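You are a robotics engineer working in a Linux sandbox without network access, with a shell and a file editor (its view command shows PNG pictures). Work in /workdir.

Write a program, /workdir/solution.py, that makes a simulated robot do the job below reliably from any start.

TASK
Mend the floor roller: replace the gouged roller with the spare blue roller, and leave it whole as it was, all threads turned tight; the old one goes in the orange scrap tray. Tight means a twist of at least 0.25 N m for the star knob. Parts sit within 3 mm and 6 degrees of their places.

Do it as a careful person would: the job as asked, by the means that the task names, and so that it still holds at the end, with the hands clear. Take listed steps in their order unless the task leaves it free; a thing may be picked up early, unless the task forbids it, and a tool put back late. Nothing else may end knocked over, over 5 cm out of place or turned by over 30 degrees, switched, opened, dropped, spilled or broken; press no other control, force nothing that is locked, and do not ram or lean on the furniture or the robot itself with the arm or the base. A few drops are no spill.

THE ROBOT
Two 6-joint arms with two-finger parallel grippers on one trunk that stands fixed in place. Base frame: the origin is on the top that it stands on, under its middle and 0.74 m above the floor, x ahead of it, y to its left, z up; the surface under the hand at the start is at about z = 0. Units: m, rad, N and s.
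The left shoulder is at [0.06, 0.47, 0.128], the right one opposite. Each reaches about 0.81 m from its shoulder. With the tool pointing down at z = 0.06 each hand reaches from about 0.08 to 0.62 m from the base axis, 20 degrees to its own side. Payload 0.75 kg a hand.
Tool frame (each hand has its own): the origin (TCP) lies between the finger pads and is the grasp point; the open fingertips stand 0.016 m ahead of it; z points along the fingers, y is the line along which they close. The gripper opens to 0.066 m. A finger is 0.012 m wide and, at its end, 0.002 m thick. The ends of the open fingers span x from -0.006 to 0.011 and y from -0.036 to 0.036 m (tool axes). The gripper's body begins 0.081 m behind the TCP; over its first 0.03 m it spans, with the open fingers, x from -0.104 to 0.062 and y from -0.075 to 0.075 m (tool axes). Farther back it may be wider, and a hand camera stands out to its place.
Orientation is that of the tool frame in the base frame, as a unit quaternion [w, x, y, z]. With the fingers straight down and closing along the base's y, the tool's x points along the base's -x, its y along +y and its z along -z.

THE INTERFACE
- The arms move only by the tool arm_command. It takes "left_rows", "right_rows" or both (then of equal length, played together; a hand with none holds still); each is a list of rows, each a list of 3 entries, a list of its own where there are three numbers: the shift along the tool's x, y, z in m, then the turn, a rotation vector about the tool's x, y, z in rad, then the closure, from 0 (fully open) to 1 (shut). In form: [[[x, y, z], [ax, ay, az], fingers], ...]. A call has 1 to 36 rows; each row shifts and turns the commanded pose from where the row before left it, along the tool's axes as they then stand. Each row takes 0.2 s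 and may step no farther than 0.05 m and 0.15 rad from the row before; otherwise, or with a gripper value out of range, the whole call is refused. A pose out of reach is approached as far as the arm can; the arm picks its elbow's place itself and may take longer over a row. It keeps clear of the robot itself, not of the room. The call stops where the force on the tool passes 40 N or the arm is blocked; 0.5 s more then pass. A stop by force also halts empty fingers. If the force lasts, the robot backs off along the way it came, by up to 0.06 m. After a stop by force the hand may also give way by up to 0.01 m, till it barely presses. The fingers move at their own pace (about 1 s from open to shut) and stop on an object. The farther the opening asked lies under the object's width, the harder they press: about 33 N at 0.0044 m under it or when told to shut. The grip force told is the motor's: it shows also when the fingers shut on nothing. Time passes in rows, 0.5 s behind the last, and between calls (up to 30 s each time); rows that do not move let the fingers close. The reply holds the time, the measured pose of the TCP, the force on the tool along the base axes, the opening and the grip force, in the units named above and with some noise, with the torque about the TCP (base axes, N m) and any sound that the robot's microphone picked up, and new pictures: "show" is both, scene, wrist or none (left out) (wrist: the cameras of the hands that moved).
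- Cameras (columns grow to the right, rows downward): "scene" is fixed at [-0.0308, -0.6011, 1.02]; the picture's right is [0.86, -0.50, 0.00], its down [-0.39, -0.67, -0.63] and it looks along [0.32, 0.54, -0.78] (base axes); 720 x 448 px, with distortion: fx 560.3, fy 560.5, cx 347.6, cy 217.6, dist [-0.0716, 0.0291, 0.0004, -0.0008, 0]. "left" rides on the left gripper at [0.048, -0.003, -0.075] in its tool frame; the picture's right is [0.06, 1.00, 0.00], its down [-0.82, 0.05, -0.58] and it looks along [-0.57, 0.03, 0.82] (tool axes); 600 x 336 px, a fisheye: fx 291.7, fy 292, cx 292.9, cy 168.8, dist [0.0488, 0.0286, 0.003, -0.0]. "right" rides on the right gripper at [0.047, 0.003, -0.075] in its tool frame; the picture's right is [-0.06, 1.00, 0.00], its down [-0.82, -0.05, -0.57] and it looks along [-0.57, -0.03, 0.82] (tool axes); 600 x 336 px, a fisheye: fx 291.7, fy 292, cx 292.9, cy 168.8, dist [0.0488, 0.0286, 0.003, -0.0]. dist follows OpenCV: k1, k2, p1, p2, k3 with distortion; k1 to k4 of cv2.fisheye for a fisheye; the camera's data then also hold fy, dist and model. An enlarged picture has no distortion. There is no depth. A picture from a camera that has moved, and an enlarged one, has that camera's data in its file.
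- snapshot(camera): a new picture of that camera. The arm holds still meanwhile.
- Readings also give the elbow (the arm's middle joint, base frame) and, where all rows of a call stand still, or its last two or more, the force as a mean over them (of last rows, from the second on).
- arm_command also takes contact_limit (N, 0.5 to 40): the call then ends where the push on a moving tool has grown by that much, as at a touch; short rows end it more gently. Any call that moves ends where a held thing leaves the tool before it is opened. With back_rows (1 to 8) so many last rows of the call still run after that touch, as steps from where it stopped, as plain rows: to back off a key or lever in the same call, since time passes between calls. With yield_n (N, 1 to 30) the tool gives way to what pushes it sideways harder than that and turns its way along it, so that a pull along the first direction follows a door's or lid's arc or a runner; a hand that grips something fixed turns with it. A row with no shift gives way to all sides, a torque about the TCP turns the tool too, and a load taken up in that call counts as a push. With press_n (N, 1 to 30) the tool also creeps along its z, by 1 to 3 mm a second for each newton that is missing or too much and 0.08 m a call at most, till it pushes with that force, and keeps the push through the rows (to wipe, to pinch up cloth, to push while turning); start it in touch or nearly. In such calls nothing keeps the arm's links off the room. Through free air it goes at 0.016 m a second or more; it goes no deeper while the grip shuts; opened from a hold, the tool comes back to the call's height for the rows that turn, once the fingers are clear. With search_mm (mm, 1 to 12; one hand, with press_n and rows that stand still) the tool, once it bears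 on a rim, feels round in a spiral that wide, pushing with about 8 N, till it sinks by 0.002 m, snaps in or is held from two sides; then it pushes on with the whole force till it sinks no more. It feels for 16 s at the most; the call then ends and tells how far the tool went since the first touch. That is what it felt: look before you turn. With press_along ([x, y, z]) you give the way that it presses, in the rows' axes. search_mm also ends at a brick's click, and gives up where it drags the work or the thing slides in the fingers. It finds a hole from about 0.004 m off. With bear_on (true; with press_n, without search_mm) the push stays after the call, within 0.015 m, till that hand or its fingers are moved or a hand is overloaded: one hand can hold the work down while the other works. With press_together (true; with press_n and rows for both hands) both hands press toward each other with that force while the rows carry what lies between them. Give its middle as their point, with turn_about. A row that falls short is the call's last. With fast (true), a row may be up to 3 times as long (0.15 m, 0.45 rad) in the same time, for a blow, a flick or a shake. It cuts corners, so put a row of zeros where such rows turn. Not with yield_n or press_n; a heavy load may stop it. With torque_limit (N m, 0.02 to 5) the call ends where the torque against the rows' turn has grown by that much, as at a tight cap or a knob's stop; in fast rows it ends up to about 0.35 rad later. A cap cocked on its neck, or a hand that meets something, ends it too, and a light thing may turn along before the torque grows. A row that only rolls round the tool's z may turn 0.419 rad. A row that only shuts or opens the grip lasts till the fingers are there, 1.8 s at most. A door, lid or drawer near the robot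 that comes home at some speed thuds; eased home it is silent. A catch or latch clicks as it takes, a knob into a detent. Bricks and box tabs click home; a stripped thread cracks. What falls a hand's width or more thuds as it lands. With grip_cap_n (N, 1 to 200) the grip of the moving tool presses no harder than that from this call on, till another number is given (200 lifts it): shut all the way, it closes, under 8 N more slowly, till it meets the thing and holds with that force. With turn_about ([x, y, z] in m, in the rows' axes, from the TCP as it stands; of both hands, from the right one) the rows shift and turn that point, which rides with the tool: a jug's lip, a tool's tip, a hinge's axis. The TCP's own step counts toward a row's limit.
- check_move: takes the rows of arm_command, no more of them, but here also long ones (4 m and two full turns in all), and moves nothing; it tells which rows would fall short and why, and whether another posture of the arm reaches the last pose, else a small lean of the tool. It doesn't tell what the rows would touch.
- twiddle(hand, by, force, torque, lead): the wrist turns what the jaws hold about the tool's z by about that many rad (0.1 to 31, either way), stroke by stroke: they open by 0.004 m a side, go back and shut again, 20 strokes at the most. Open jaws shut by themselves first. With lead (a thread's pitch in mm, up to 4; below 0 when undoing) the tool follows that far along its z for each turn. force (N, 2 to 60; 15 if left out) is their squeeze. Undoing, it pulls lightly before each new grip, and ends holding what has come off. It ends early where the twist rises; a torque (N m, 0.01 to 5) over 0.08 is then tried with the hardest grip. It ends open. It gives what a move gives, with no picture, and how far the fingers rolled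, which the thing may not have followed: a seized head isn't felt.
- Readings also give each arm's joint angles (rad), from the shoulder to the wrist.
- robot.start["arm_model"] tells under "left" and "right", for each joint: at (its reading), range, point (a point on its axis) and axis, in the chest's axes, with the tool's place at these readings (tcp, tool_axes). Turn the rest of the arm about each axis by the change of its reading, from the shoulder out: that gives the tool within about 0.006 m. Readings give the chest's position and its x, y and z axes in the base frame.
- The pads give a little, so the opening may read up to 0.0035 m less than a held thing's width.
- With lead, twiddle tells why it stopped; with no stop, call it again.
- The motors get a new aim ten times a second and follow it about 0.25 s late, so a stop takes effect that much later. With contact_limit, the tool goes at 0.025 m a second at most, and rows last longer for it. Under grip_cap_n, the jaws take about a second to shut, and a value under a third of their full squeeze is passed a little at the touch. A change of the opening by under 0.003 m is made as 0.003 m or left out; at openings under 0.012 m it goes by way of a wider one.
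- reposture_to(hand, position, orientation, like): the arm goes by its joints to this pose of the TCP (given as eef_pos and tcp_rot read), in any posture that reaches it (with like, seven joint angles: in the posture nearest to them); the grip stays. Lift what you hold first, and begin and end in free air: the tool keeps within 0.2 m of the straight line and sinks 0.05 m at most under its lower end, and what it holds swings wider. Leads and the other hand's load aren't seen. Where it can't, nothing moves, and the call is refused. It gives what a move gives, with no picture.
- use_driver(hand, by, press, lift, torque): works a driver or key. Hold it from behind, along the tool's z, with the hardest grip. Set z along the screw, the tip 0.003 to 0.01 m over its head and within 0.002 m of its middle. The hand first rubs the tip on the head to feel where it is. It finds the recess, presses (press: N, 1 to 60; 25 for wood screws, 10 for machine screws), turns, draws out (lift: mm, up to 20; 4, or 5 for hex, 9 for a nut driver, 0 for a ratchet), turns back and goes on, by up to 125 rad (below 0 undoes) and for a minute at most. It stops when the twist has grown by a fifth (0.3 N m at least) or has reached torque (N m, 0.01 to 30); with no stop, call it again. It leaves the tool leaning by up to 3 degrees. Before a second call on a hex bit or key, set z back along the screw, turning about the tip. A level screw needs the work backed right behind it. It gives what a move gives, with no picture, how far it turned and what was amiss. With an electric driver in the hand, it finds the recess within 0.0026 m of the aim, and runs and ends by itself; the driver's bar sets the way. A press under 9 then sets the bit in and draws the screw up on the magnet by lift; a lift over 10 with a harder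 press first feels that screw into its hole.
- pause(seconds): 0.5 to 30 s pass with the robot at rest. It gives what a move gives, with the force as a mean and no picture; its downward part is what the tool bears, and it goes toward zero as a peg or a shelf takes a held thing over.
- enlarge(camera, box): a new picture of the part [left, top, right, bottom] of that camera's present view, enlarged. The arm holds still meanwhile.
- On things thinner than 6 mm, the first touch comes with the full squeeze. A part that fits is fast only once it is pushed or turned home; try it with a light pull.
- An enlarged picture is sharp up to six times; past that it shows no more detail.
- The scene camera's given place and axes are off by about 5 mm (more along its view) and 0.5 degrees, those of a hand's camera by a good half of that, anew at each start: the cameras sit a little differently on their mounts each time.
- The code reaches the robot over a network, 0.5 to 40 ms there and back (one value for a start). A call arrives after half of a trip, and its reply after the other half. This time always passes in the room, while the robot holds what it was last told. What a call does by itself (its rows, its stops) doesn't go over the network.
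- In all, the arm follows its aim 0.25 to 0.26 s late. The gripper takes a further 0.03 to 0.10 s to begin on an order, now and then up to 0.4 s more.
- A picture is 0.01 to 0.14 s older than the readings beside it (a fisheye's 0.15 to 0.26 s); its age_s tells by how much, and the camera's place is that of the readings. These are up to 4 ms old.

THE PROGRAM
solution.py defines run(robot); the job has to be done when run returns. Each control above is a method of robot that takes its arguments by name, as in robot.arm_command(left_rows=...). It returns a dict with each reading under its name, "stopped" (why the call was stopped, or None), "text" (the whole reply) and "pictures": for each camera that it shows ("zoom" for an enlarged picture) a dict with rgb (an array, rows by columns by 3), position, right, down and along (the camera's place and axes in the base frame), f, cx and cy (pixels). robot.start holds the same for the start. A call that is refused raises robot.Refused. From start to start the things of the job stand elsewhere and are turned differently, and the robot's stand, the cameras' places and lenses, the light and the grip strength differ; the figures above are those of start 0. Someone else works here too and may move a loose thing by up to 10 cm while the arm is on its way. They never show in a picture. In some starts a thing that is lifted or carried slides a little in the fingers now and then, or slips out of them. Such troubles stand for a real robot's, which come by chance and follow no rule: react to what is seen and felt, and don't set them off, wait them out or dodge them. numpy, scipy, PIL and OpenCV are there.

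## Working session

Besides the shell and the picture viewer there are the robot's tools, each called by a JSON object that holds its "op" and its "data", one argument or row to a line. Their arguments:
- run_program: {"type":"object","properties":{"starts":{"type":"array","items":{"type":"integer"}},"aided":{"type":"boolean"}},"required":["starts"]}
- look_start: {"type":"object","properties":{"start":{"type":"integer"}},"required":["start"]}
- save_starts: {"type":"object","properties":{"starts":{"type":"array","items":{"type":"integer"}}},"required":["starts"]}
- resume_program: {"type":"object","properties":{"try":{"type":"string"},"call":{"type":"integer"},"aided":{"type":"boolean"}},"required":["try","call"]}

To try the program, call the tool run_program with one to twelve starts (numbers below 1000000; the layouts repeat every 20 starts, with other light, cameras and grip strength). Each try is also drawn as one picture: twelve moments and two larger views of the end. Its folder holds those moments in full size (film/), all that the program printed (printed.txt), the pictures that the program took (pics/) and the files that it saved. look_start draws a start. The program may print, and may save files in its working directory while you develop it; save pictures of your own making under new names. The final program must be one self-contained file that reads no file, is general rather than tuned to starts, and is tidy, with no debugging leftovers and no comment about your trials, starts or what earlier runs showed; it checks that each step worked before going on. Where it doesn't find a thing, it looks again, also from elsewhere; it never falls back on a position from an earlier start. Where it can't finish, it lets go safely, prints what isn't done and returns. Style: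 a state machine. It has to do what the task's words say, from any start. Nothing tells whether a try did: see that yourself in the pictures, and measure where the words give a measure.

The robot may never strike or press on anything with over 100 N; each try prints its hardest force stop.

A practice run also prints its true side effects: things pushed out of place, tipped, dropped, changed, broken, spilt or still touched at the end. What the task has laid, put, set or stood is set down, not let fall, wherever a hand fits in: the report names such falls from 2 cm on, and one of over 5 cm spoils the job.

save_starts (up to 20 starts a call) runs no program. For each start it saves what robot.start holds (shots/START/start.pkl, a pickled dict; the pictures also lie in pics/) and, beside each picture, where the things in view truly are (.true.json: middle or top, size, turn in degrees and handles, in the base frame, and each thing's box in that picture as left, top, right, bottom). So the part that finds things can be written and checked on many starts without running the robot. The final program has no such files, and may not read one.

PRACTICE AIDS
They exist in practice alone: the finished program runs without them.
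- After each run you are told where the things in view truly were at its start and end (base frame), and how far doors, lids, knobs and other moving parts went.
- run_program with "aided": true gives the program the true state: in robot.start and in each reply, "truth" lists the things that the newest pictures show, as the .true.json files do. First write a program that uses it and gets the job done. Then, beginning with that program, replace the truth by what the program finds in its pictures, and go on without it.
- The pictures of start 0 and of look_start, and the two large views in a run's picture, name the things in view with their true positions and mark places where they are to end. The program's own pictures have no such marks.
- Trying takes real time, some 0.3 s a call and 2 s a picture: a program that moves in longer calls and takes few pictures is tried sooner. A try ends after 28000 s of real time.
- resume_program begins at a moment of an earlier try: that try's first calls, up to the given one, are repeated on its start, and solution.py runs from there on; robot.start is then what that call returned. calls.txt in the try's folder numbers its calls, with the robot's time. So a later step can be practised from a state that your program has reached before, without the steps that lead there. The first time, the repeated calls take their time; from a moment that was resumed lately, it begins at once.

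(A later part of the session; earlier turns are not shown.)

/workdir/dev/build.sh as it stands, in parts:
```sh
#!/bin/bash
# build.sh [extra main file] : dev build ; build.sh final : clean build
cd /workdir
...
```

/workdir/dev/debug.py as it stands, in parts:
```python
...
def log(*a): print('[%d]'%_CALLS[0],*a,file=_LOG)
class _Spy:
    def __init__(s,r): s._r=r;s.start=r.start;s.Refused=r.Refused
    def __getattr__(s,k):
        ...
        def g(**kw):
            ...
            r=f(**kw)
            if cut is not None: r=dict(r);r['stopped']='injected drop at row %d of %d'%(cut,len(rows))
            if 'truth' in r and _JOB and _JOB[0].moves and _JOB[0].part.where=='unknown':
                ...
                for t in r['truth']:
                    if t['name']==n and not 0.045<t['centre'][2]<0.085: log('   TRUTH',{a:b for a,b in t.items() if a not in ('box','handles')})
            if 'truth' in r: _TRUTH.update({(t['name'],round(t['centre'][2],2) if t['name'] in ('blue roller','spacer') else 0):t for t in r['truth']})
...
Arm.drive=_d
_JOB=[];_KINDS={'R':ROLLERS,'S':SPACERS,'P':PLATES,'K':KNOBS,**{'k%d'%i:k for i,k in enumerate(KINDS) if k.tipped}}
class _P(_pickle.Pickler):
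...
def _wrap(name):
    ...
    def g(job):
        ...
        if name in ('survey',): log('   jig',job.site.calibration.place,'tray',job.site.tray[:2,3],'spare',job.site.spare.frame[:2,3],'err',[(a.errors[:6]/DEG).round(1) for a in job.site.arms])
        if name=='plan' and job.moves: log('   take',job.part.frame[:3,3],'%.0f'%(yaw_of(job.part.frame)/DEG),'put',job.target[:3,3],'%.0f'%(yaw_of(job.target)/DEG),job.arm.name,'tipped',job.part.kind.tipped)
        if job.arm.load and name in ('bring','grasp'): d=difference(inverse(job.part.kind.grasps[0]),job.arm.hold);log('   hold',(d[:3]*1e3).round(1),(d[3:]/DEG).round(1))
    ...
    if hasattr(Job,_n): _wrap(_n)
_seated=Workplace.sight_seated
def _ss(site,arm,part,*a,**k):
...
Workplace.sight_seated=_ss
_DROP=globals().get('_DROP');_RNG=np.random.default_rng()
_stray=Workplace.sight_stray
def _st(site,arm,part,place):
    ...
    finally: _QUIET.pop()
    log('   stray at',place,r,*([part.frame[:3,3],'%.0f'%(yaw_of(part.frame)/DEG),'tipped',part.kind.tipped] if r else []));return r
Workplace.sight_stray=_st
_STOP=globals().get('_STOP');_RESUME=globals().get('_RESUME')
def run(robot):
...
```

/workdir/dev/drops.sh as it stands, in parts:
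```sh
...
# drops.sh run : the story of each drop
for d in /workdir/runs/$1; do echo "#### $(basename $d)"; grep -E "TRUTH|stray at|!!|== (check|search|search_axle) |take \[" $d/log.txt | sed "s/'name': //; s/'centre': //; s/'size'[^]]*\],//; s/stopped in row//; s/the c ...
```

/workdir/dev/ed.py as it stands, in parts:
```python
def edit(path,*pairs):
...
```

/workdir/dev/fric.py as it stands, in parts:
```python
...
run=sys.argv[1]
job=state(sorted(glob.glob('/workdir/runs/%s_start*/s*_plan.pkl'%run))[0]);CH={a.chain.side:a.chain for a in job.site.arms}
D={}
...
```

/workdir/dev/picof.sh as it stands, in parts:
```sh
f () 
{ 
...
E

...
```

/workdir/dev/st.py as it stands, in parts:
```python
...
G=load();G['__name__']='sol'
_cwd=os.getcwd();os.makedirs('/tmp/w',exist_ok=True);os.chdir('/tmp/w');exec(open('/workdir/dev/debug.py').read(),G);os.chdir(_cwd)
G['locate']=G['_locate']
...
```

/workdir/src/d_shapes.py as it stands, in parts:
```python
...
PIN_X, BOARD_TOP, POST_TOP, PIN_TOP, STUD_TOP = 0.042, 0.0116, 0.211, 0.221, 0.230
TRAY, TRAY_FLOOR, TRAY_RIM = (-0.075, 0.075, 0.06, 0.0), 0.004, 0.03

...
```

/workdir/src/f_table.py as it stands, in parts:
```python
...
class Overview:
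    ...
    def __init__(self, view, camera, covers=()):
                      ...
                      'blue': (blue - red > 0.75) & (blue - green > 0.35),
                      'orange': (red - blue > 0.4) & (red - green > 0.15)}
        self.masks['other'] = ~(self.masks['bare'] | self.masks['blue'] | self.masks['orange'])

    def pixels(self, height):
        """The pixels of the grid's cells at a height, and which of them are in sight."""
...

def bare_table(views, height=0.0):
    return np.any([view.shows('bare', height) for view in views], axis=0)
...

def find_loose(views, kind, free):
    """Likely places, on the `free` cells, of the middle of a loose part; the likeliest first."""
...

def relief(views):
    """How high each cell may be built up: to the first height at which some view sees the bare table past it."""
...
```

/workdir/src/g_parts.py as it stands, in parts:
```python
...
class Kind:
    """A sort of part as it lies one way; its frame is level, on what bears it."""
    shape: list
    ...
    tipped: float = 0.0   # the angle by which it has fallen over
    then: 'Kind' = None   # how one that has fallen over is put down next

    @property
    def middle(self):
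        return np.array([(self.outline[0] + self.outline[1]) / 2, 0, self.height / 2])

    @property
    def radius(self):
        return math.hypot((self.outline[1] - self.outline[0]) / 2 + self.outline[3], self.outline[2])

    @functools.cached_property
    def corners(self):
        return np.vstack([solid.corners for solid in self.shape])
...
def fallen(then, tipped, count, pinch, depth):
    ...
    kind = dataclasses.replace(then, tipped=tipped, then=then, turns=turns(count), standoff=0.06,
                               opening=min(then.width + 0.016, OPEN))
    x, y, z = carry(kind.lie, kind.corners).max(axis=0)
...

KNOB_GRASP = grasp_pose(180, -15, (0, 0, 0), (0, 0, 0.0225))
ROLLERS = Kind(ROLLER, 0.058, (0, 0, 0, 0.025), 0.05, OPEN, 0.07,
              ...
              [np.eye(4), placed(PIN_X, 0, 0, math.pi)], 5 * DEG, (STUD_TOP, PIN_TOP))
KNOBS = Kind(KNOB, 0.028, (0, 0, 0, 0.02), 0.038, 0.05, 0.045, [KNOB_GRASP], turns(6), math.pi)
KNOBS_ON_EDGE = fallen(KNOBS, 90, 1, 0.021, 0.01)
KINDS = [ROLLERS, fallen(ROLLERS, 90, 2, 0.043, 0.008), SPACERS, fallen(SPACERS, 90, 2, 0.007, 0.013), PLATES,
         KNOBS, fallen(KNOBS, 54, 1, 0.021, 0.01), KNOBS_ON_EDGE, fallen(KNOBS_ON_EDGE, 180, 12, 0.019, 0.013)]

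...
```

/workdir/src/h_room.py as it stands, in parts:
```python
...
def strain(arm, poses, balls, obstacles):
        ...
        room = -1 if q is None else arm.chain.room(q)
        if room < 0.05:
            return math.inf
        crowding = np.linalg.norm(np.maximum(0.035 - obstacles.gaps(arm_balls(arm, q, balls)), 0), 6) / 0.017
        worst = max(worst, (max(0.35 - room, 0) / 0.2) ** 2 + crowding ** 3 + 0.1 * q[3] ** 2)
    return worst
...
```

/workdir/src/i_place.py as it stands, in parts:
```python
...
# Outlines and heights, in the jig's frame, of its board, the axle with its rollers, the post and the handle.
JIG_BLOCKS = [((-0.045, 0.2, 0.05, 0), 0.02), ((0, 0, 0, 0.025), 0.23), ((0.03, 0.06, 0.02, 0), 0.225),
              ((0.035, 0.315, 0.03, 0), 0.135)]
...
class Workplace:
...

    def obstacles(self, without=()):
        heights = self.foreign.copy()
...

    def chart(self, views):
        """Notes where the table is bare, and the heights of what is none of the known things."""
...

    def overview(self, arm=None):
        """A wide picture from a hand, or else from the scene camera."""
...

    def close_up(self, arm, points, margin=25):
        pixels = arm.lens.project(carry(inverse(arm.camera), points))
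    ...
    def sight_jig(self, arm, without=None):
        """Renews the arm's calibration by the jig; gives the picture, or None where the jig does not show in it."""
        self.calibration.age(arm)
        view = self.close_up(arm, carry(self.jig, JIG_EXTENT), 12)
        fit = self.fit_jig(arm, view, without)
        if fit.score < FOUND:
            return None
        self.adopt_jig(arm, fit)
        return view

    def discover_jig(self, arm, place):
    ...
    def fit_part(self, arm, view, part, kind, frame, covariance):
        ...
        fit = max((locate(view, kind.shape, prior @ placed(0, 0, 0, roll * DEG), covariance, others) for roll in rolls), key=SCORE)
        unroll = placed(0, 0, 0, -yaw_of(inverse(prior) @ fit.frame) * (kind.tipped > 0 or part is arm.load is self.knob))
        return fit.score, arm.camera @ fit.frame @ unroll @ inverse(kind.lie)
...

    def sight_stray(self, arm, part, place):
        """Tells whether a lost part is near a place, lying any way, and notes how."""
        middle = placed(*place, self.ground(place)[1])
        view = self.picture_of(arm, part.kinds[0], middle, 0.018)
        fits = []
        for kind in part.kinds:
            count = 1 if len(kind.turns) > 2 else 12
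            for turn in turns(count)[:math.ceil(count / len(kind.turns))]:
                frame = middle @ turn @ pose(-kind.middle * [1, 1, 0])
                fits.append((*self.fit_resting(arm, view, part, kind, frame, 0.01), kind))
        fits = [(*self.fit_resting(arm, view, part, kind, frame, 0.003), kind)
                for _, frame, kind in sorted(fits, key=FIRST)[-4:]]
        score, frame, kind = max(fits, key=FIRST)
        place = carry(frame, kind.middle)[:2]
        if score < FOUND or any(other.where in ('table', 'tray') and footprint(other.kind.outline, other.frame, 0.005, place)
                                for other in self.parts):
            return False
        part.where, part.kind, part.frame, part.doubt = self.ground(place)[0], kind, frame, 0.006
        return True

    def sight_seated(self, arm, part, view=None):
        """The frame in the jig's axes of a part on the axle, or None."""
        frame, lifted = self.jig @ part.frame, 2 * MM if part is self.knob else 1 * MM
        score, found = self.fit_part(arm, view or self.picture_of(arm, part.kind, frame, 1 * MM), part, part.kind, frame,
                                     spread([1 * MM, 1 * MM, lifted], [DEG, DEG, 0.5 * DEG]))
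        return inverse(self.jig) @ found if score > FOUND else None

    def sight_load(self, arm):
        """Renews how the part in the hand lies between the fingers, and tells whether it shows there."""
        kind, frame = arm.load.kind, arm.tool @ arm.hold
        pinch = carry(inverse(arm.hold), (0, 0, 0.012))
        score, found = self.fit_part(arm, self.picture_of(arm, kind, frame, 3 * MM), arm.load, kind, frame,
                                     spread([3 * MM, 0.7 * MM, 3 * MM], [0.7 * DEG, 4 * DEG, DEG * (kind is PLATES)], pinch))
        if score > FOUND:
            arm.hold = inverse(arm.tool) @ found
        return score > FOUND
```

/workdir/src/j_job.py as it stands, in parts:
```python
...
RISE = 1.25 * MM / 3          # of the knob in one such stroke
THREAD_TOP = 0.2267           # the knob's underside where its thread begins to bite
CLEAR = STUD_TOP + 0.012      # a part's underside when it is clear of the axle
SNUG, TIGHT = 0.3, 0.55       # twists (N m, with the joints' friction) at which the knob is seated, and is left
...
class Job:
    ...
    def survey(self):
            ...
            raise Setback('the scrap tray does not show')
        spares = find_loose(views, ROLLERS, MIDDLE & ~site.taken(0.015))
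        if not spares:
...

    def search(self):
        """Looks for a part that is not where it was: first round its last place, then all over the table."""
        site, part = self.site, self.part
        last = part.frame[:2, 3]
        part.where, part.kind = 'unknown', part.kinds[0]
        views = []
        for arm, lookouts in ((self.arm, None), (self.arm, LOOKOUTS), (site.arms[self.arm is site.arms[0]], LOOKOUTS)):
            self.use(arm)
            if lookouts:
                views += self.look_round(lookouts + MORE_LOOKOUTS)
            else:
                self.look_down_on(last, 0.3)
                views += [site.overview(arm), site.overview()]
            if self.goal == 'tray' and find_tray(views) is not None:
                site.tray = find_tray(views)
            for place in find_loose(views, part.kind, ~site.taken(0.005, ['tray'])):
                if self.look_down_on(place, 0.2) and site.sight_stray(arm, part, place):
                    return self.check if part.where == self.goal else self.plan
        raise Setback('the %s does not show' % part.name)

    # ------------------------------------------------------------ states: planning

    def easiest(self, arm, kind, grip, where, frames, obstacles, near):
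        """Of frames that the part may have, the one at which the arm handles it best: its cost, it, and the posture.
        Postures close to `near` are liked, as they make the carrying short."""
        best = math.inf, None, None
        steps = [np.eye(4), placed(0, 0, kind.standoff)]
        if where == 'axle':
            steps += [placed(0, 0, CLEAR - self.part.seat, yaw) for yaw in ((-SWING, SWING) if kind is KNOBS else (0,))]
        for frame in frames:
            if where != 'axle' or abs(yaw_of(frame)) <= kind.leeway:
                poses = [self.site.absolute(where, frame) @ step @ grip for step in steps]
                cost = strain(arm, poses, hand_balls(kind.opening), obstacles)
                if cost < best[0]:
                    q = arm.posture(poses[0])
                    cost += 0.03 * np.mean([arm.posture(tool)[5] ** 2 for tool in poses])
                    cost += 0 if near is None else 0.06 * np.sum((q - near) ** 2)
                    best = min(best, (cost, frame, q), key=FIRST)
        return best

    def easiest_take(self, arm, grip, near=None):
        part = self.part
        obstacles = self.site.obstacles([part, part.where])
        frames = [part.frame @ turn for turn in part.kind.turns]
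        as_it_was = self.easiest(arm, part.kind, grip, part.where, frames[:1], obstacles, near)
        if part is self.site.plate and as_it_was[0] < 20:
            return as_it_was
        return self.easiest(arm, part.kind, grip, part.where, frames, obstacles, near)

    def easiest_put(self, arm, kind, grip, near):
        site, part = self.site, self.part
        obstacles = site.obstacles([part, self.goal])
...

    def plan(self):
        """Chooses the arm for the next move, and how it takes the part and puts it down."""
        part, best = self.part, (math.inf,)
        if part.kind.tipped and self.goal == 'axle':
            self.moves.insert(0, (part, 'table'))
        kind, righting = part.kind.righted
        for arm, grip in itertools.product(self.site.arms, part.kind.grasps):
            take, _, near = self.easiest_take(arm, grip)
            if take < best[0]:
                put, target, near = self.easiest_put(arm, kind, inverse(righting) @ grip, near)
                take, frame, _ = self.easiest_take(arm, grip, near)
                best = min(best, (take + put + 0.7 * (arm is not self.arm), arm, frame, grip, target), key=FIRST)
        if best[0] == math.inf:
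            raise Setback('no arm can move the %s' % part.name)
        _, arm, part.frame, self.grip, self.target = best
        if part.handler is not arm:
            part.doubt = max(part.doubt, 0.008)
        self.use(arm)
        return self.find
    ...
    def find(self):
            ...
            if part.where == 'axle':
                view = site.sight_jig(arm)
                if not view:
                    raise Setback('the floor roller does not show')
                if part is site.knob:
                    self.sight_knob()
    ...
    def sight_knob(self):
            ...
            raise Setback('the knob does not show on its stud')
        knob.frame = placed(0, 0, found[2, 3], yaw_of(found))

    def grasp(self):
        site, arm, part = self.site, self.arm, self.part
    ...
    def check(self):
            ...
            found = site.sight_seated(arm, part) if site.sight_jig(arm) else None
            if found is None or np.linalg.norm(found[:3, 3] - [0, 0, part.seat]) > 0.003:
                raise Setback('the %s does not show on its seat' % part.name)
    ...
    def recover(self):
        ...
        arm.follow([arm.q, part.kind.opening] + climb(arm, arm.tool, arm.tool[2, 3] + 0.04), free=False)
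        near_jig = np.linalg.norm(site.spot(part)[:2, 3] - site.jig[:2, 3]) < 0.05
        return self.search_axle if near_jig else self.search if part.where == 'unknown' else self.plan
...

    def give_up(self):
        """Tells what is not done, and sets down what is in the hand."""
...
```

View /workdir/pics/z.png

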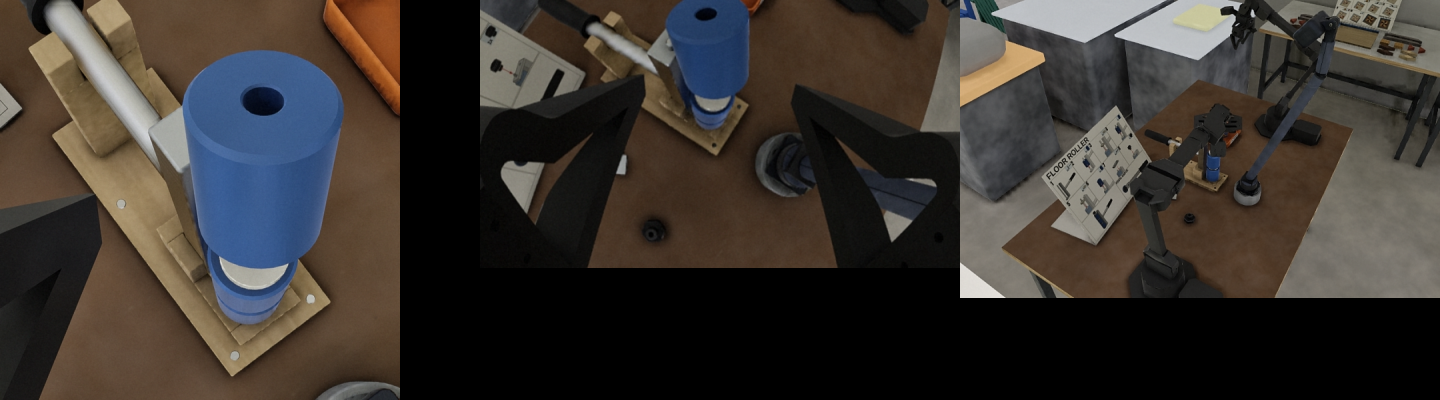

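```bash
cd /workdir && cp -r src src_bak_020 && cat dev/ed.py && cat > /tmp/e.py <<'E'
from ed import *
edit('f_table',"""                      'orange': (red - blue > 0.4) & (red - green > 0.15)}
        self.masks['other'] = ~(self.masks['bare'] | self.masks['blue'] | self.masks['orange'])
""","""                      'orange': (red - blue > 0.4) & (red - green > 0.15),
                      'grey': blue - red > 0.2}
""")
between('f_table','    def pixels(self, height):','def bare_table','''    def pixels(self, points):
        """The pixels of points, or of the grid's cells at a height, and which of them are in sight."""
        if np.isscalar(points):
            points = np.concatenate([GRID, np.full(GRID.shape[:2] + (1,), points)], axis=-1)
        local = carry(inverse(self.camera()), points)
        u, v = np.moveaxis(np.round(self.view.project(local)).astype(int), -1, 0)
        where = np.clip(v, 0, self.view.size[1] - 1), np.clip(u, 0, self.view.size[0] - 1)
        return where, (where[0] == v) & (where[1] == u) & (local[..., 2] > 0.02) & (self.clear[where] > 0)

    def shows(self, material, points):
        """Which of the points, or of the grid's cells at a height, lie in line with the material."""
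        where, seen = self.pixels(points)
        return self.masks[material][where] & seen

    def blocked(self, obstacles, height):
        """The cells of the grid that, at this height, lie behind an obstacle."""
        eye = self.camera()[:3, 3]
        return np.any([obstacles.away[..., level][cell_of(GRID + (eye[:2] - GRID) * (z - height) / (eye[2] - height))] < 0.01
                       for level, z in enumerate(obstacles.LEVELS) if max(height + 0.005, 0.025) < z < eye[2]], axis=0)


''')
between('f_table','def find_loose','def relief','''def find_loose(views, kind, obstacles, free):
    """Likely places, on the `free` cells, of the middle of a loose part; the likeliest first."""
    height, score = kind.height * 0.55, 0
    for view in views:
        shown = view.shows(kind.material, height) & ~view.blocked(obstacles, height)
        score += mean_under(shown, stamp((0, 0, 0, min(kind.radius, 0.03))))
        free = free & (mean_under(view.shows('bare', height), stamp((0, 0, 0, 0.025))) < 0.97)
    return list(itertools.islice(peaks(score * free, 0.15, 0.05), 3))


''')
edit('g_parts',"""    @functools.cached_property
    def corners(self):""","""    @property
    def material(self):
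        return 'blue' if self.shape is ROLLER else 'grey'

    @functools.cached_property
    def corners(self):""")
edit('g_parts',"grasp_pose(180, -15, (0, 0, 0), (0, 0, 0.0225))","grasp_pose(180, -22, (0, 0, 0), (0, 0, 0.0228))")
edit('g_parts',"[KNOB_GRASP], turns(6), math.pi)","[KNOB_GRASP], turns(36), math.pi, (THREAD_TOP,))")
edit('g_parts',"""KINDS = [ROLLERS, fallen(ROLLERS, 90, 2, 0.043, 0.008), SPACERS, fallen(SPACERS, 90, 2, 0.007, 0.013), PLATES,
""","""LYING_ROLLERS = fallen(ROLLERS, 90, 2, 0.043, 0.008)
ROLLERS_BY_ENDS = dataclasses.replace(LYING_ROLLERS, width=0.058, then=None, penalty=6.0, grasps=[
    grasp_pose(90, tilt, (0.003, 0, 0.006), (0, 0, 0.034)) for tilt in (-15, 15)])
KINDS = [ROLLERS, LYING_ROLLERS, ROLLERS_BY_ENDS, SPACERS, fallen(SPACERS, 90, 2, 0.007, 0.013), PLATES,
""")
edit('g_parts',"""    then: 'Kind' = None   # how one that has fallen over is put down next
""","""    then: 'Kind' = None   # how one that has fallen over is put down next
    penalty: float = 0.0  # what it costs to take it this way
""")
edit('g_parts','"""A sort of part as it lies one way; its frame is level, on what bears it."""','"""A sort of part as it lies and is taken one way; its frame is level, on what bears it."""')
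edit('g_parts',"opening=min(then.width + 0.016, OPEN))","opening=min(then.width + 0.016, OPEN), rims=())")
edit('d_shapes',"TRAY, TRAY_FLOOR","THREAD_TOP = 0.2267    # the knob's underside where its thread begins to bite\nTRAY, TRAY_FLOOR")
edit('j_job',"THREAD_TOP = 0.2267           # the knob's underside where its thread begins to bite\n","")

between('i_place','    def obstacles(self, without=()):','    def chart','''    def obstacles(self, without=(), foreign=True):
        heights = self.foreign * foreign
        for outline, frame, top in self.blocks(without):
            heights = np.maximum(heights, footprint(outline, frame, CELL / 2) * top)
        return Obstacles(heights)

    def vacant(self):
        """The cells on which no part is known to rest."""
        return ~np.any([footprint(part.kind.outline, part.frame, 0.008) & (part.where in ('table', 'tray'))
                        for part in self.parts], axis=0)

''')
between('i_place','    def overview(self, arm=None):','    def close_up','''    def overview(self, arm=None, view=None):
        """A picture from a hand, or else from the scene camera, sorted by material; a new wide one if none is given."""
        name = arm.name if arm else 'scene'
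        view = view or View(self.robot.snapshot(camera=name)['pictures'][name])
        if not arm:
            return Overview(view, lambda: view.told)
        q = arm.q.copy()
        return Overview(view, lambda: arm.chain.forward(q + arm.errors[:6]) @ arm.mount,
                        [(shape, frame, 4 * MM) for shape, frame, _ in self.covers(arm)])

''')
edit('i_place',"* (kind.tipped > 0 or part is arm.load is self.knob))","* (kind is not PLATES))")
between('i_place','    def sight_stray','    def sight_load','''    def sight_stray(self, arm, part, place):
        """Tells whether a lost part is near a place, lying any way, and notes how."""
        vacant, upright = self.vacant(), part.kinds[0]
        near = np.linalg.norm(GRID - place, axis=-1) < 0.04
        places = find_loose([self.overview(arm)], upright, self.obstacles(), vacant & near)
        if not places:
            return False
        middle = placed(*places[0], self.ground(places[0])[1])
        view = self.picture_of(arm, upright, middle, 0.018)
        colours = self.overview(arm, view)

        def rate(kind, frame, doubt):
            score, frame = self.fit_resting(arm, view, part, kind, frame, doubt)
            centre = carry(frame, kind.middle)
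            inner = (carry(frame @ kind.lie, kind.corners) + centre) / 2
            score *= vacant[cell_of(centre)] and colours.shows(kind.material, inner).mean() > 0.6
            return score - ((frame[2, 3] - self.ground(centre[:2])[1]) / 0.025) ** 2, frame, kind

        fits = []
        for kind in (kind for kind in part.kinds if not kind.penalty):
            count = 1 if len(kind.turns) > 2 else 12
            fits += [rate(kind, middle @ turn @ pose(-kind.middle * [1, 1, 0]), 0.01)
                     for turn in turns(count)[:math.ceil(count / len(kind.turns))]]
        score, frame, kind = max((rate(kind, frame, 0.003) for _, frame, kind in sorted(fits, key=FIRST)[-4:]), key=FIRST)
        if score > FOUND:
            part.where, part.kind, part.frame, part.doubt = self.ground(frame[:2, 3])[0], kind, frame, 0.006
        return score > FOUND

    def fit_on_axle(self, arm, part, frame, lean=DEG):
        """The score and the frame, in the jig's axes, of the best fit of a part that is on the axle near `frame`."""
        frame, shift = self.jig @ frame, 1 * MM + 0.012 * (lean - DEG)
        covariance = spread([shift, shift, shift + MM * (part is self.knob)], [lean, lean, lean * (part is self.plate) + 1e-4])
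        view = self.picture_of(arm, part.kind, frame, shift * 2)
        score, found = self.fit_part(arm, view, part, part.kind, frame, covariance)
        return score, inverse(self.jig) @ found

    def sight_seated(self, arm, part):
        """The place in the jig's axes of a part on the axle, or None."""
        score, found = self.fit_on_axle(arm, part, part.frame)
        return found[:3, 3] if score > FOUND else None

    def sight_caught(self, arm, part):
        """Tells whether a lost part is on the axle, down on its seat or caught askew higher up, and notes how."""
        part.kind, yaw = part.kinds[0], yaw_of(part.frame) * (part.where == 'axle')
        seat = placed(0, 0, part.seat, yaw)
        score, found = self.fit_on_axle(arm, part, seat)
        fits = [(score + 0.1 * (score > FOUND), found if part is self.knob else seat)]
        for rim in part.kind.rims:
            score, found = self.fit_on_axle(arm, part, placed(0, 0, rim, yaw), 12 * DEG)
            fits.append((score * (np.linalg.norm(found[:2, 3]) < 0.012), found))
        score, found = max(fits, key=FIRST)
        if score > FOUND + 0.05:
            part.where, part.frame = 'axle', found
        return score > FOUND + 0.05

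''')

between('j_job','    def search(self):','    # ------------------------------------------------------------ states: planning','''    def search(self):
        """Looks for a part that is not where it was: first round its last place, then all over the table."""
        site, part = self.site, self.part
        last, untried = site.spot(part)[:2, 3], site.vacant() | footprint(part.kind.outline, part.frame, 0.01)
        part.where, part.kind = 'unknown', part.kinds[0]
        views = []
        for arm, lookouts in ((self.arm, None), (self.arm, LOOKOUTS), (site.arms[self.arm is site.arms[0]], LOOKOUTS)):
            self.use(arm)
            if lookouts:
                views += self.look_round(lookouts + MORE_LOOKOUTS)
            else:
                self.look_down_on(last, 0.3)
                views += [site.overview(arm), site.overview()]
            if self.goal == 'tray' and find_tray(views) is not None:
                site.tray = find_tray(views)
            for place in find_loose(views, part.kind, site.obstacles(), untried):
                if self.look_down_on(place, 0.2):
                    if site.sight_stray(arm, part, place):
                        return self.check if part.where == self.goal else self.plan
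                    untried &= np.linalg.norm(GRID - place, axis=-1) > 0.025
        raise Setback('the %s does not show' % part.name)

''')
edit('j_job',"spares = find_loose(views, ROLLERS, MIDDLE & ~site.taken(0.015))","spares = find_loose(views, ROLLERS, site.obstacles(foreign=False), MIDDLE & ~site.taken(0.015))")
between('j_job','    def easiest(self','    def easiest_put','''    def easiest(self, arm, kind, grip, where, frames, obstacles, near):
        """Of frames that the part may have, the one at which the arm handles it best: its cost, it, and the posture.
        Postures close to `near` are liked, as they make the carrying short."""
        best = math.inf, None, None
        steps = [np.eye(4), placed(0, 0, kind.standoff)]
        if where == 'axle':
            steps += [placed(0, 0, CLEAR - frames[0][2, 3], yaw) for yaw in ((-SWING, SWING) if kind is KNOBS else (0,))]
            leeway = max(kind.leeway, min(abs(yaw_of(frame)) for frame in frames))
            frames = [frame for frame in frames if abs(yaw_of(frame)) <= leeway]
        for frame in frames:
            poses = [self.site.absolute(where, frame) @ step @ grip for step in steps]
            cost = strain(arm, poses, hand_balls(kind.opening), obstacles)
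            if cost < best[0]:
                q = arm.posture(poses[0])
                cost += 0.03 * np.mean([arm.posture(tool)[5] ** 2 for tool in poses])
                cost += 0 if near is None else 0.06 * np.sum((q - near) ** 2)
                best = min(best, (cost, frame, q), key=FIRST)
        return best

    def easiest_take(self, arm, kind, grip, near=None):
        part = self.part
        obstacles = self.site.obstacles([part, 'tray' if part.where == 'tray' else 'axle' if part.where == 'axle' else None])
        frames = [part.frame @ turn for turn in kind.turns]
        as_it_was = self.easiest(arm, kind, grip, part.where, frames[:1], obstacles, near)
        if part is self.site.plate and as_it_was[0] < 20:
            return as_it_was
        return self.easiest(arm, kind, grip, part.where, frames, obstacles, near)

'''.replace("[part, 'tray' if part.where == 'tray' else 'axle' if part.where == 'axle' else None]","[part, part.where]"))
between('j_job','    def plan(self):','        if part.handler is not arm','''    def plan(self):
        """Chooses the arm for the next move, and how it takes the part and puts it down."""
        part, best = self.part, (math.inf,)
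        if part.kind.tipped and self.goal == 'axle':
            self.moves.insert(0, (part, 'table'))
        ways = [(kind, grip) for kind in part.kinds if kind.tipped == part.kind.tipped for grip in kind.grasps]
        for arm, (kind, grip) in itertools.product(self.site.arms, ways):
            take, _, near = self.easiest_take(arm, kind, grip)
            if take + kind.penalty < best[0]:
                then, righting = kind.righted
                put, target, near = self.easiest_put(arm, then, inverse(righting) @ grip, near)
                take, frame, _ = self.easiest_take(arm, kind, grip, near)
                cost = take + put + kind.penalty + 0.7 * (arm is not self.arm)
                best = min(best, (cost, arm, kind, frame, grip, target), key=FIRST)
        if best[0] == math.inf:
            raise Setback('no arm can move the %s' % part.name)
        _, arm, part.kind, part.frame, self.grip, self.target = best
''')
edit('j_job',"""                view = site.sight_jig(arm)
                if not view:
                    raise Setback('the floor roller does not show')
                if part is site.knob:""","""                if not site.sight_jig(arm):
                    raise Setback('the floor roller does not show')
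                if part is site.knob:""")
edit('j_job',"knob.frame = placed(0, 0, found[2, 3], yaw_of(found))\n\n    def grasp","knob.frame = placed(0, 0, found[2], yaw_of(knob.frame))\n\n    def grasp")
edit('j_job',"np.linalg.norm(found[:3, 3] - [0, 0, part.seat])","np.linalg.norm(found - UP * part.seat)")
between('j_job','        near_jig = ','    def give_up','''        return self.search_axle if part.where in ('axle', 'unknown') else self.plan

    def search_axle(self):
        """Looks whether the part is on the axle."""
        site, arm, part = self.site, self.arm, self.part
        self.look_down_on(site.jig[:2, 3], 0.35)
        if not site.sight_jig(arm, part):
            raise Setback('the floor roller does not show')
        if not site.sight_caught(arm, part):
            return self.search
        seated = self.goal == 'axle' and part.frame[2, 3] == part.seat and part is not site.knob
        return self.check if seated else self.plan

''')
edit('i_place','''        """Renews the arm's calibration by the jig; gives the picture, or None where the jig does not show in it."""
        self.calibration.age(arm)
        view = self.close_up(arm, carry(self.jig, JIG_EXTENT), 12)
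        fit = self.fit_jig(arm, view, without)
        if fit.score < FOUND:
            return None
        self.adopt_jig(arm, fit)
        return view
''','''        """Renews the arm's calibration by the jig, and tells whether that shows."""
        self.calibration.age(arm)
        fit = self.fit_jig(arm, self.close_up(arm, carry(self.jig, JIG_EXTENT), 12), without)
        if fit.score > FOUND:
            self.adopt_jig(arm, fit)
        return fit.score > FOUND
''')
E
PYTHONPATH=$PYTHONPATH:dev python3 /tmp/e.py && dev/build.sh
```

```text
def edit(path,*pairs):
    path='/workdir/'+path;s=open(path).read()
    for a,b in pairs:
        assert s.count(a)>=1,(path,a)
        s=s.replace(a,b)
    open(path,'w').write(s)
def between(path,a,b,new):
    path='/workdir/'+path;s=open(path).read();i=s.index(a);j=s.index(b,i) if b else len(s)
    open(path,'w').write(s[:i]+new+s[j:])Traceback (most recent call last):
  File "/tmp/e.py", line 2, in <module>
    edit('f_table',"""                      'orange': (red - blue > 0.4) & (red - green > 0.15)}
    ~~~~^^^^^^^^^^^^^^^^^^^^^^^^^^^^^^^^^^^^^^^^^^^^^^^^^^^^^^^^^^^^^^^^^^^^^^^^^^^^^^^^^^^^^^^^
            self.masks['other'] = ~(self.masks['bare'] | self.masks['blue'] | self.masks['orange'])
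            ^^^^^^^^^^^^^^^^^^^^^^^^^^^^^^^^^^^^^^^^^^^^^^^^^^^^^^^^^^^^^^^^^^^^^^^^^^^^^^^^^^^^^^^
    ""","""                      'orange': (red - blue > 0.4) & (red - green > 0.15),
    ^^^^^^^^^^^^^^^^^^^^^^^^^^^^^^^^^^^^^^^^^^^^^^^^^^^^^^^^^^^^^^^^^^^^^^^^^^^^^^^^^
                          'grey': blue - red > 0.2}
                          ^^^^^^^^^^^^^^^^^^^^^^^^^
    """)
    ^^^^
  File "/workdir/dev/ed.py", line 2, in edit
    path='/workdir/'+path;s=open(path).read()
                            ~~~~^^^^^^
FileNotFoundError: [Errno 2] No such file or directory: '/workdir/f_table'
```

```bash
cd /workdir && cat > dev/ed.py <<'E'
# edit('j_job', old, new) ; between('j_job', from_text, to_text, new)   (names without a slash are src/NAME.py)
def _p(path): return '/workdir/'+(path if '/' in path else 'src/%s.py'%path)
def edit(path,a,b):
    path=_p(path);s=open(path).read()
    assert s.count(a)>=1,(path,a)
    open(path,'w').write(s.replace(a,b))
def between(path,a,b,new):
    path=_p(path);s=open(path).read();i=s.index(a);j=s.index(b,i) if b else len(s)
    open(path,'w').write(s[:i]+new+s[j:])
E
cat > dev/py <<'E'
#!/bin/bash
PYTHONPATH=$PYTHONPATH:/workdir/dev exec python3 "$@"
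E
chmod +x dev/py; dev/py /tmp/e.py && dev/build.sh
python3 - <<'E'
import re
s=open('/workdir/dev/debug.py').read()
a=s.index("_seated=Workplace.sight_seated");b=s.index("_DROP=globals()")
s=s[:a]+'''_seated=Workplace.fit_on_axle
def _ss(site,arm,part,*a,**k):
    sc,r=_seated(site,arm,part,*a,**k)
    log('   seated',part.name,'%.2f'%sc,(r[:3,3]*1e3).round(1),'tilt',(r[:2,2]/DEG).round(1),'yaw %.0f'%(yaw_of(r)/DEG))
    return sc,r
Workplace.fit_on_axle=_ss
'''+s[b:]
s=s.replace("**{'k%d'%i:k for i,k in enumerate(KINDS) if k.tipped}}","**{'k%d'%i:k for i,k in enumerate([k for k in KINDS if not k.penalty]) if k.tipped},'ends':ROLLERS_BY_ENDS}")
open('/workdir/dev/debug.py','w').write(s)
E
cat > /tmp/a.py <<'E'
from st import *
import glob,collections
res=collections.defaultdict(list)
for run in sorted(glob.glob('/workdir/runs/018_start*'))+['/workdir/runs/020_start4','/workdir/runs/020_start11','/workdir/runs/020_start15']:
  for p in sorted(glob.glob(run+'/s*_plan.pkl')):
    try: job=state(p)
    except Exception as e: print(p,repr(e));break
    if job.part.where=='unknown': continue
    job.use=lambda arm:setattr(job,'arm',arm)
    try: job.plan()
    except Setback as e: print(p,e);continue
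    part,arm,site=job.part,job.arm,job.site
    if part.kind.tipped: continue
    for where,fr,wo in ((part.where,part.frame,part.where),(job.goal,job.target,job.goal)):
        q=arm.posture(site.absolute(where,fr)@job.grip)
        gap=site.obstacles([part,wo]).gaps(arm_balls(arm,q,hand_balls(part.kind.opening))).min()
        res[part.name,where].append((gap*1e3,arm.chain.room(q)))
for k,v in res.items(): v=np.array(v);print(k,len(v),np.sort(v[:,0])[:4].round(0),'room %.2f'%v[:,1].min())
E
time dev/py /tmp/a.py
```

```text
2111 solution.py
('star knob', 'axle') 34 [76. 80. 86. 95.] room 0.66
('star knob', 'table') 34 [30. 35. 35. 35.] room 0.31
('side plate', 'axle') 27 [27. 32. 32. 32.] room 0.50
('side plate', 'table') 27 [ 8. 26. 30. 31.] room 0.41
('outer roller', 'axle') 26 [27. 30. 33. 33.] room 0.59
('outer roller', 'table') 26 [24. 25. 26. 27.] room 0.37
('spacer', 'axle') 25 [61. 66. 71. 71.] room 0.74
('spacer', 'table') 25 [25. 28. 28. 30.] room 0.34
('gouged roller', 'axle') 18 [15. 19. 20. 31.] room 0.65
('gouged roller', 'tray') 18 [26. 28. 30. 30.] room 0.24
('spare roller', 'table') 12 [14. 15. 22. 22.] room 0.25
('spare roller', 'axle') 12 [19. 20. 33. 49.] room 0.66
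real	0m48.660s
user	0m45.175s
sys	0m3.512s
```

```bash
cd /workdir && cat > /tmp/e.py <<'E'
from ed import *
edit('h_room',"""        if room < 0.05:
            return math.inf
        crowding = np.linalg.norm(np.maximum(0.035 - obstacles.gaps(arm_balls(arm, q, balls)), 0), 6) / 0.017
""","""        if room < 0.05 or (gaps := obstacles.gaps(arm_balls(arm, q, balls))).min() < -0.002:
            return math.inf
        crowding = np.linalg.norm(np.maximum(0.035 - gaps, 0), 6) / 0.017
""")
edit('i_place',"((-0.045, 0.2, 0.05, 0), 0.02)","((-0.045, 0.2, 0.05, 0), BOARD_TOP)")
edit('dev/debug.py',"class _Spy:","""_print=print
def print(*a,**k):
    if not k and str(a[0]).startswith('Setback'): return
    _print(*a,**k)
class _Spy:""")
E
dev/py /tmp/e.py
cat > dev/drop.py <<'E'
_STOP=lambda job,name: name=='start_thread'
_DONE=[]
def _DROP(job):
    key=(job.part.name,job.goal)
    if key in _DONE or job.given_up or len(job.moves)>1 and job.moves[1][0] is job.part: return False
    _DONE.append(key)
    return _RNG.random()<{'star knob':0.3,'spacer':0.3,'side plate':0.5}.get(job.part.name,0.7)
E
cat > dev/drops.py <<'E'
# drops.py RUNPREFIX : one line for each drop / setback
import sys,glob,re,ast
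for d in sorted(glob.glob('/workdir/runs/%s'%sys.argv[1]),key=lambda s:int(s.split('start')[-1])):
    out=[];truth=None;state='';false=0
    for l in open(d+'/log.txt'):
        m=re.match(r'\[(\d+)\]\s*(.*)',l)
        if not m: out.append(l.strip()[:100]);continue
        n,t=m.groups()
        if t.startswith('=='):
            state=t.split()[1];part=' '.join(t.split(' -> ')[0].split()[2:])
            if state=='give_up': out.append('GIVEUP')
        elif t.startswith('!!'):
            x=re.sub(r"!! Setback\(.(the )?|the commanded.*|\(the readings.*|stopped in row|arm was stopped: |the force on the tool passed its limit|\(\w+ hand\)|.\)$",'',t)
            if 'injected' in x or 'held thing' in x: out.append('\n  [%s] %s %s:'%(n,'DROP' if 'inj' in x else 'SLIP',part));truth=None
            else: out.append('<%s %s: %s>'%(n,state,' '.join(x.split())[:50]))
        elif t.startswith('TRUTH'):
            v=ast.literal_eval(t[6:]);k=(v['centre'],v['tilt'],v['yaw'])
            if k!=truth and (truth is None or max(abs(a-b) for a,b in zip(k[0],truth[0]))>0.004): out.append('true%s t%d'%([round(c*1e3) for c in k[0]],k[1]))
            truth=k
        elif t.startswith('stray at'):
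            if 'True' in t:
                p=re.search(r'True \[(.*?)\] (\S+) tipped (\S+)',t);out.append('found%s t%s'%([round(float(c)*1e3) for c in p[1].split()],p[3]))
            else: out.append('x')
        elif t.startswith('caught'): out.append(t)
        elif t.startswith('take') and 'ends' in t: out.append('ENDS')
    print(d.split('/')[-1],' '.join(out),'| end',state)
E
python3 - <<'E'
s=open('/workdir/dev/debug.py').read()
s=s.replace("'tipped',job.part.kind.tipped)","'tipped',job.part.kind.tipped,'ends'*(job.part.kind is ROLLERS_BY_ENDS))")
s=s.replace("_STOP=globals().get('_STOP')","""_caught=Workplace.sight_caught
def _ca(site,arm,part):
    r=_caught(site,arm,part)
    if r: log('   caught',(part.frame[:3,3]*1e3).round(0),'lean %.0f'%(np.hypot(*part.frame[:2,2])/DEG))
    return r
Workplace.sight_caught=_ca
_STOP=globals().get('_STOP')""")
s=s.replace("if t['name']==n and not 0.045<t['centre'][2]<0.085:","if t['name']==n and not (abs(t['centre'][2]-(0.049 if 'roller' in n else 0.082))<0.002 and t['tilt']<3):")
open('/workdir/dev/debug.py','w').write(s)
E
dev/build.sh dev/drop.py
```

```text
2128 solution.py
```

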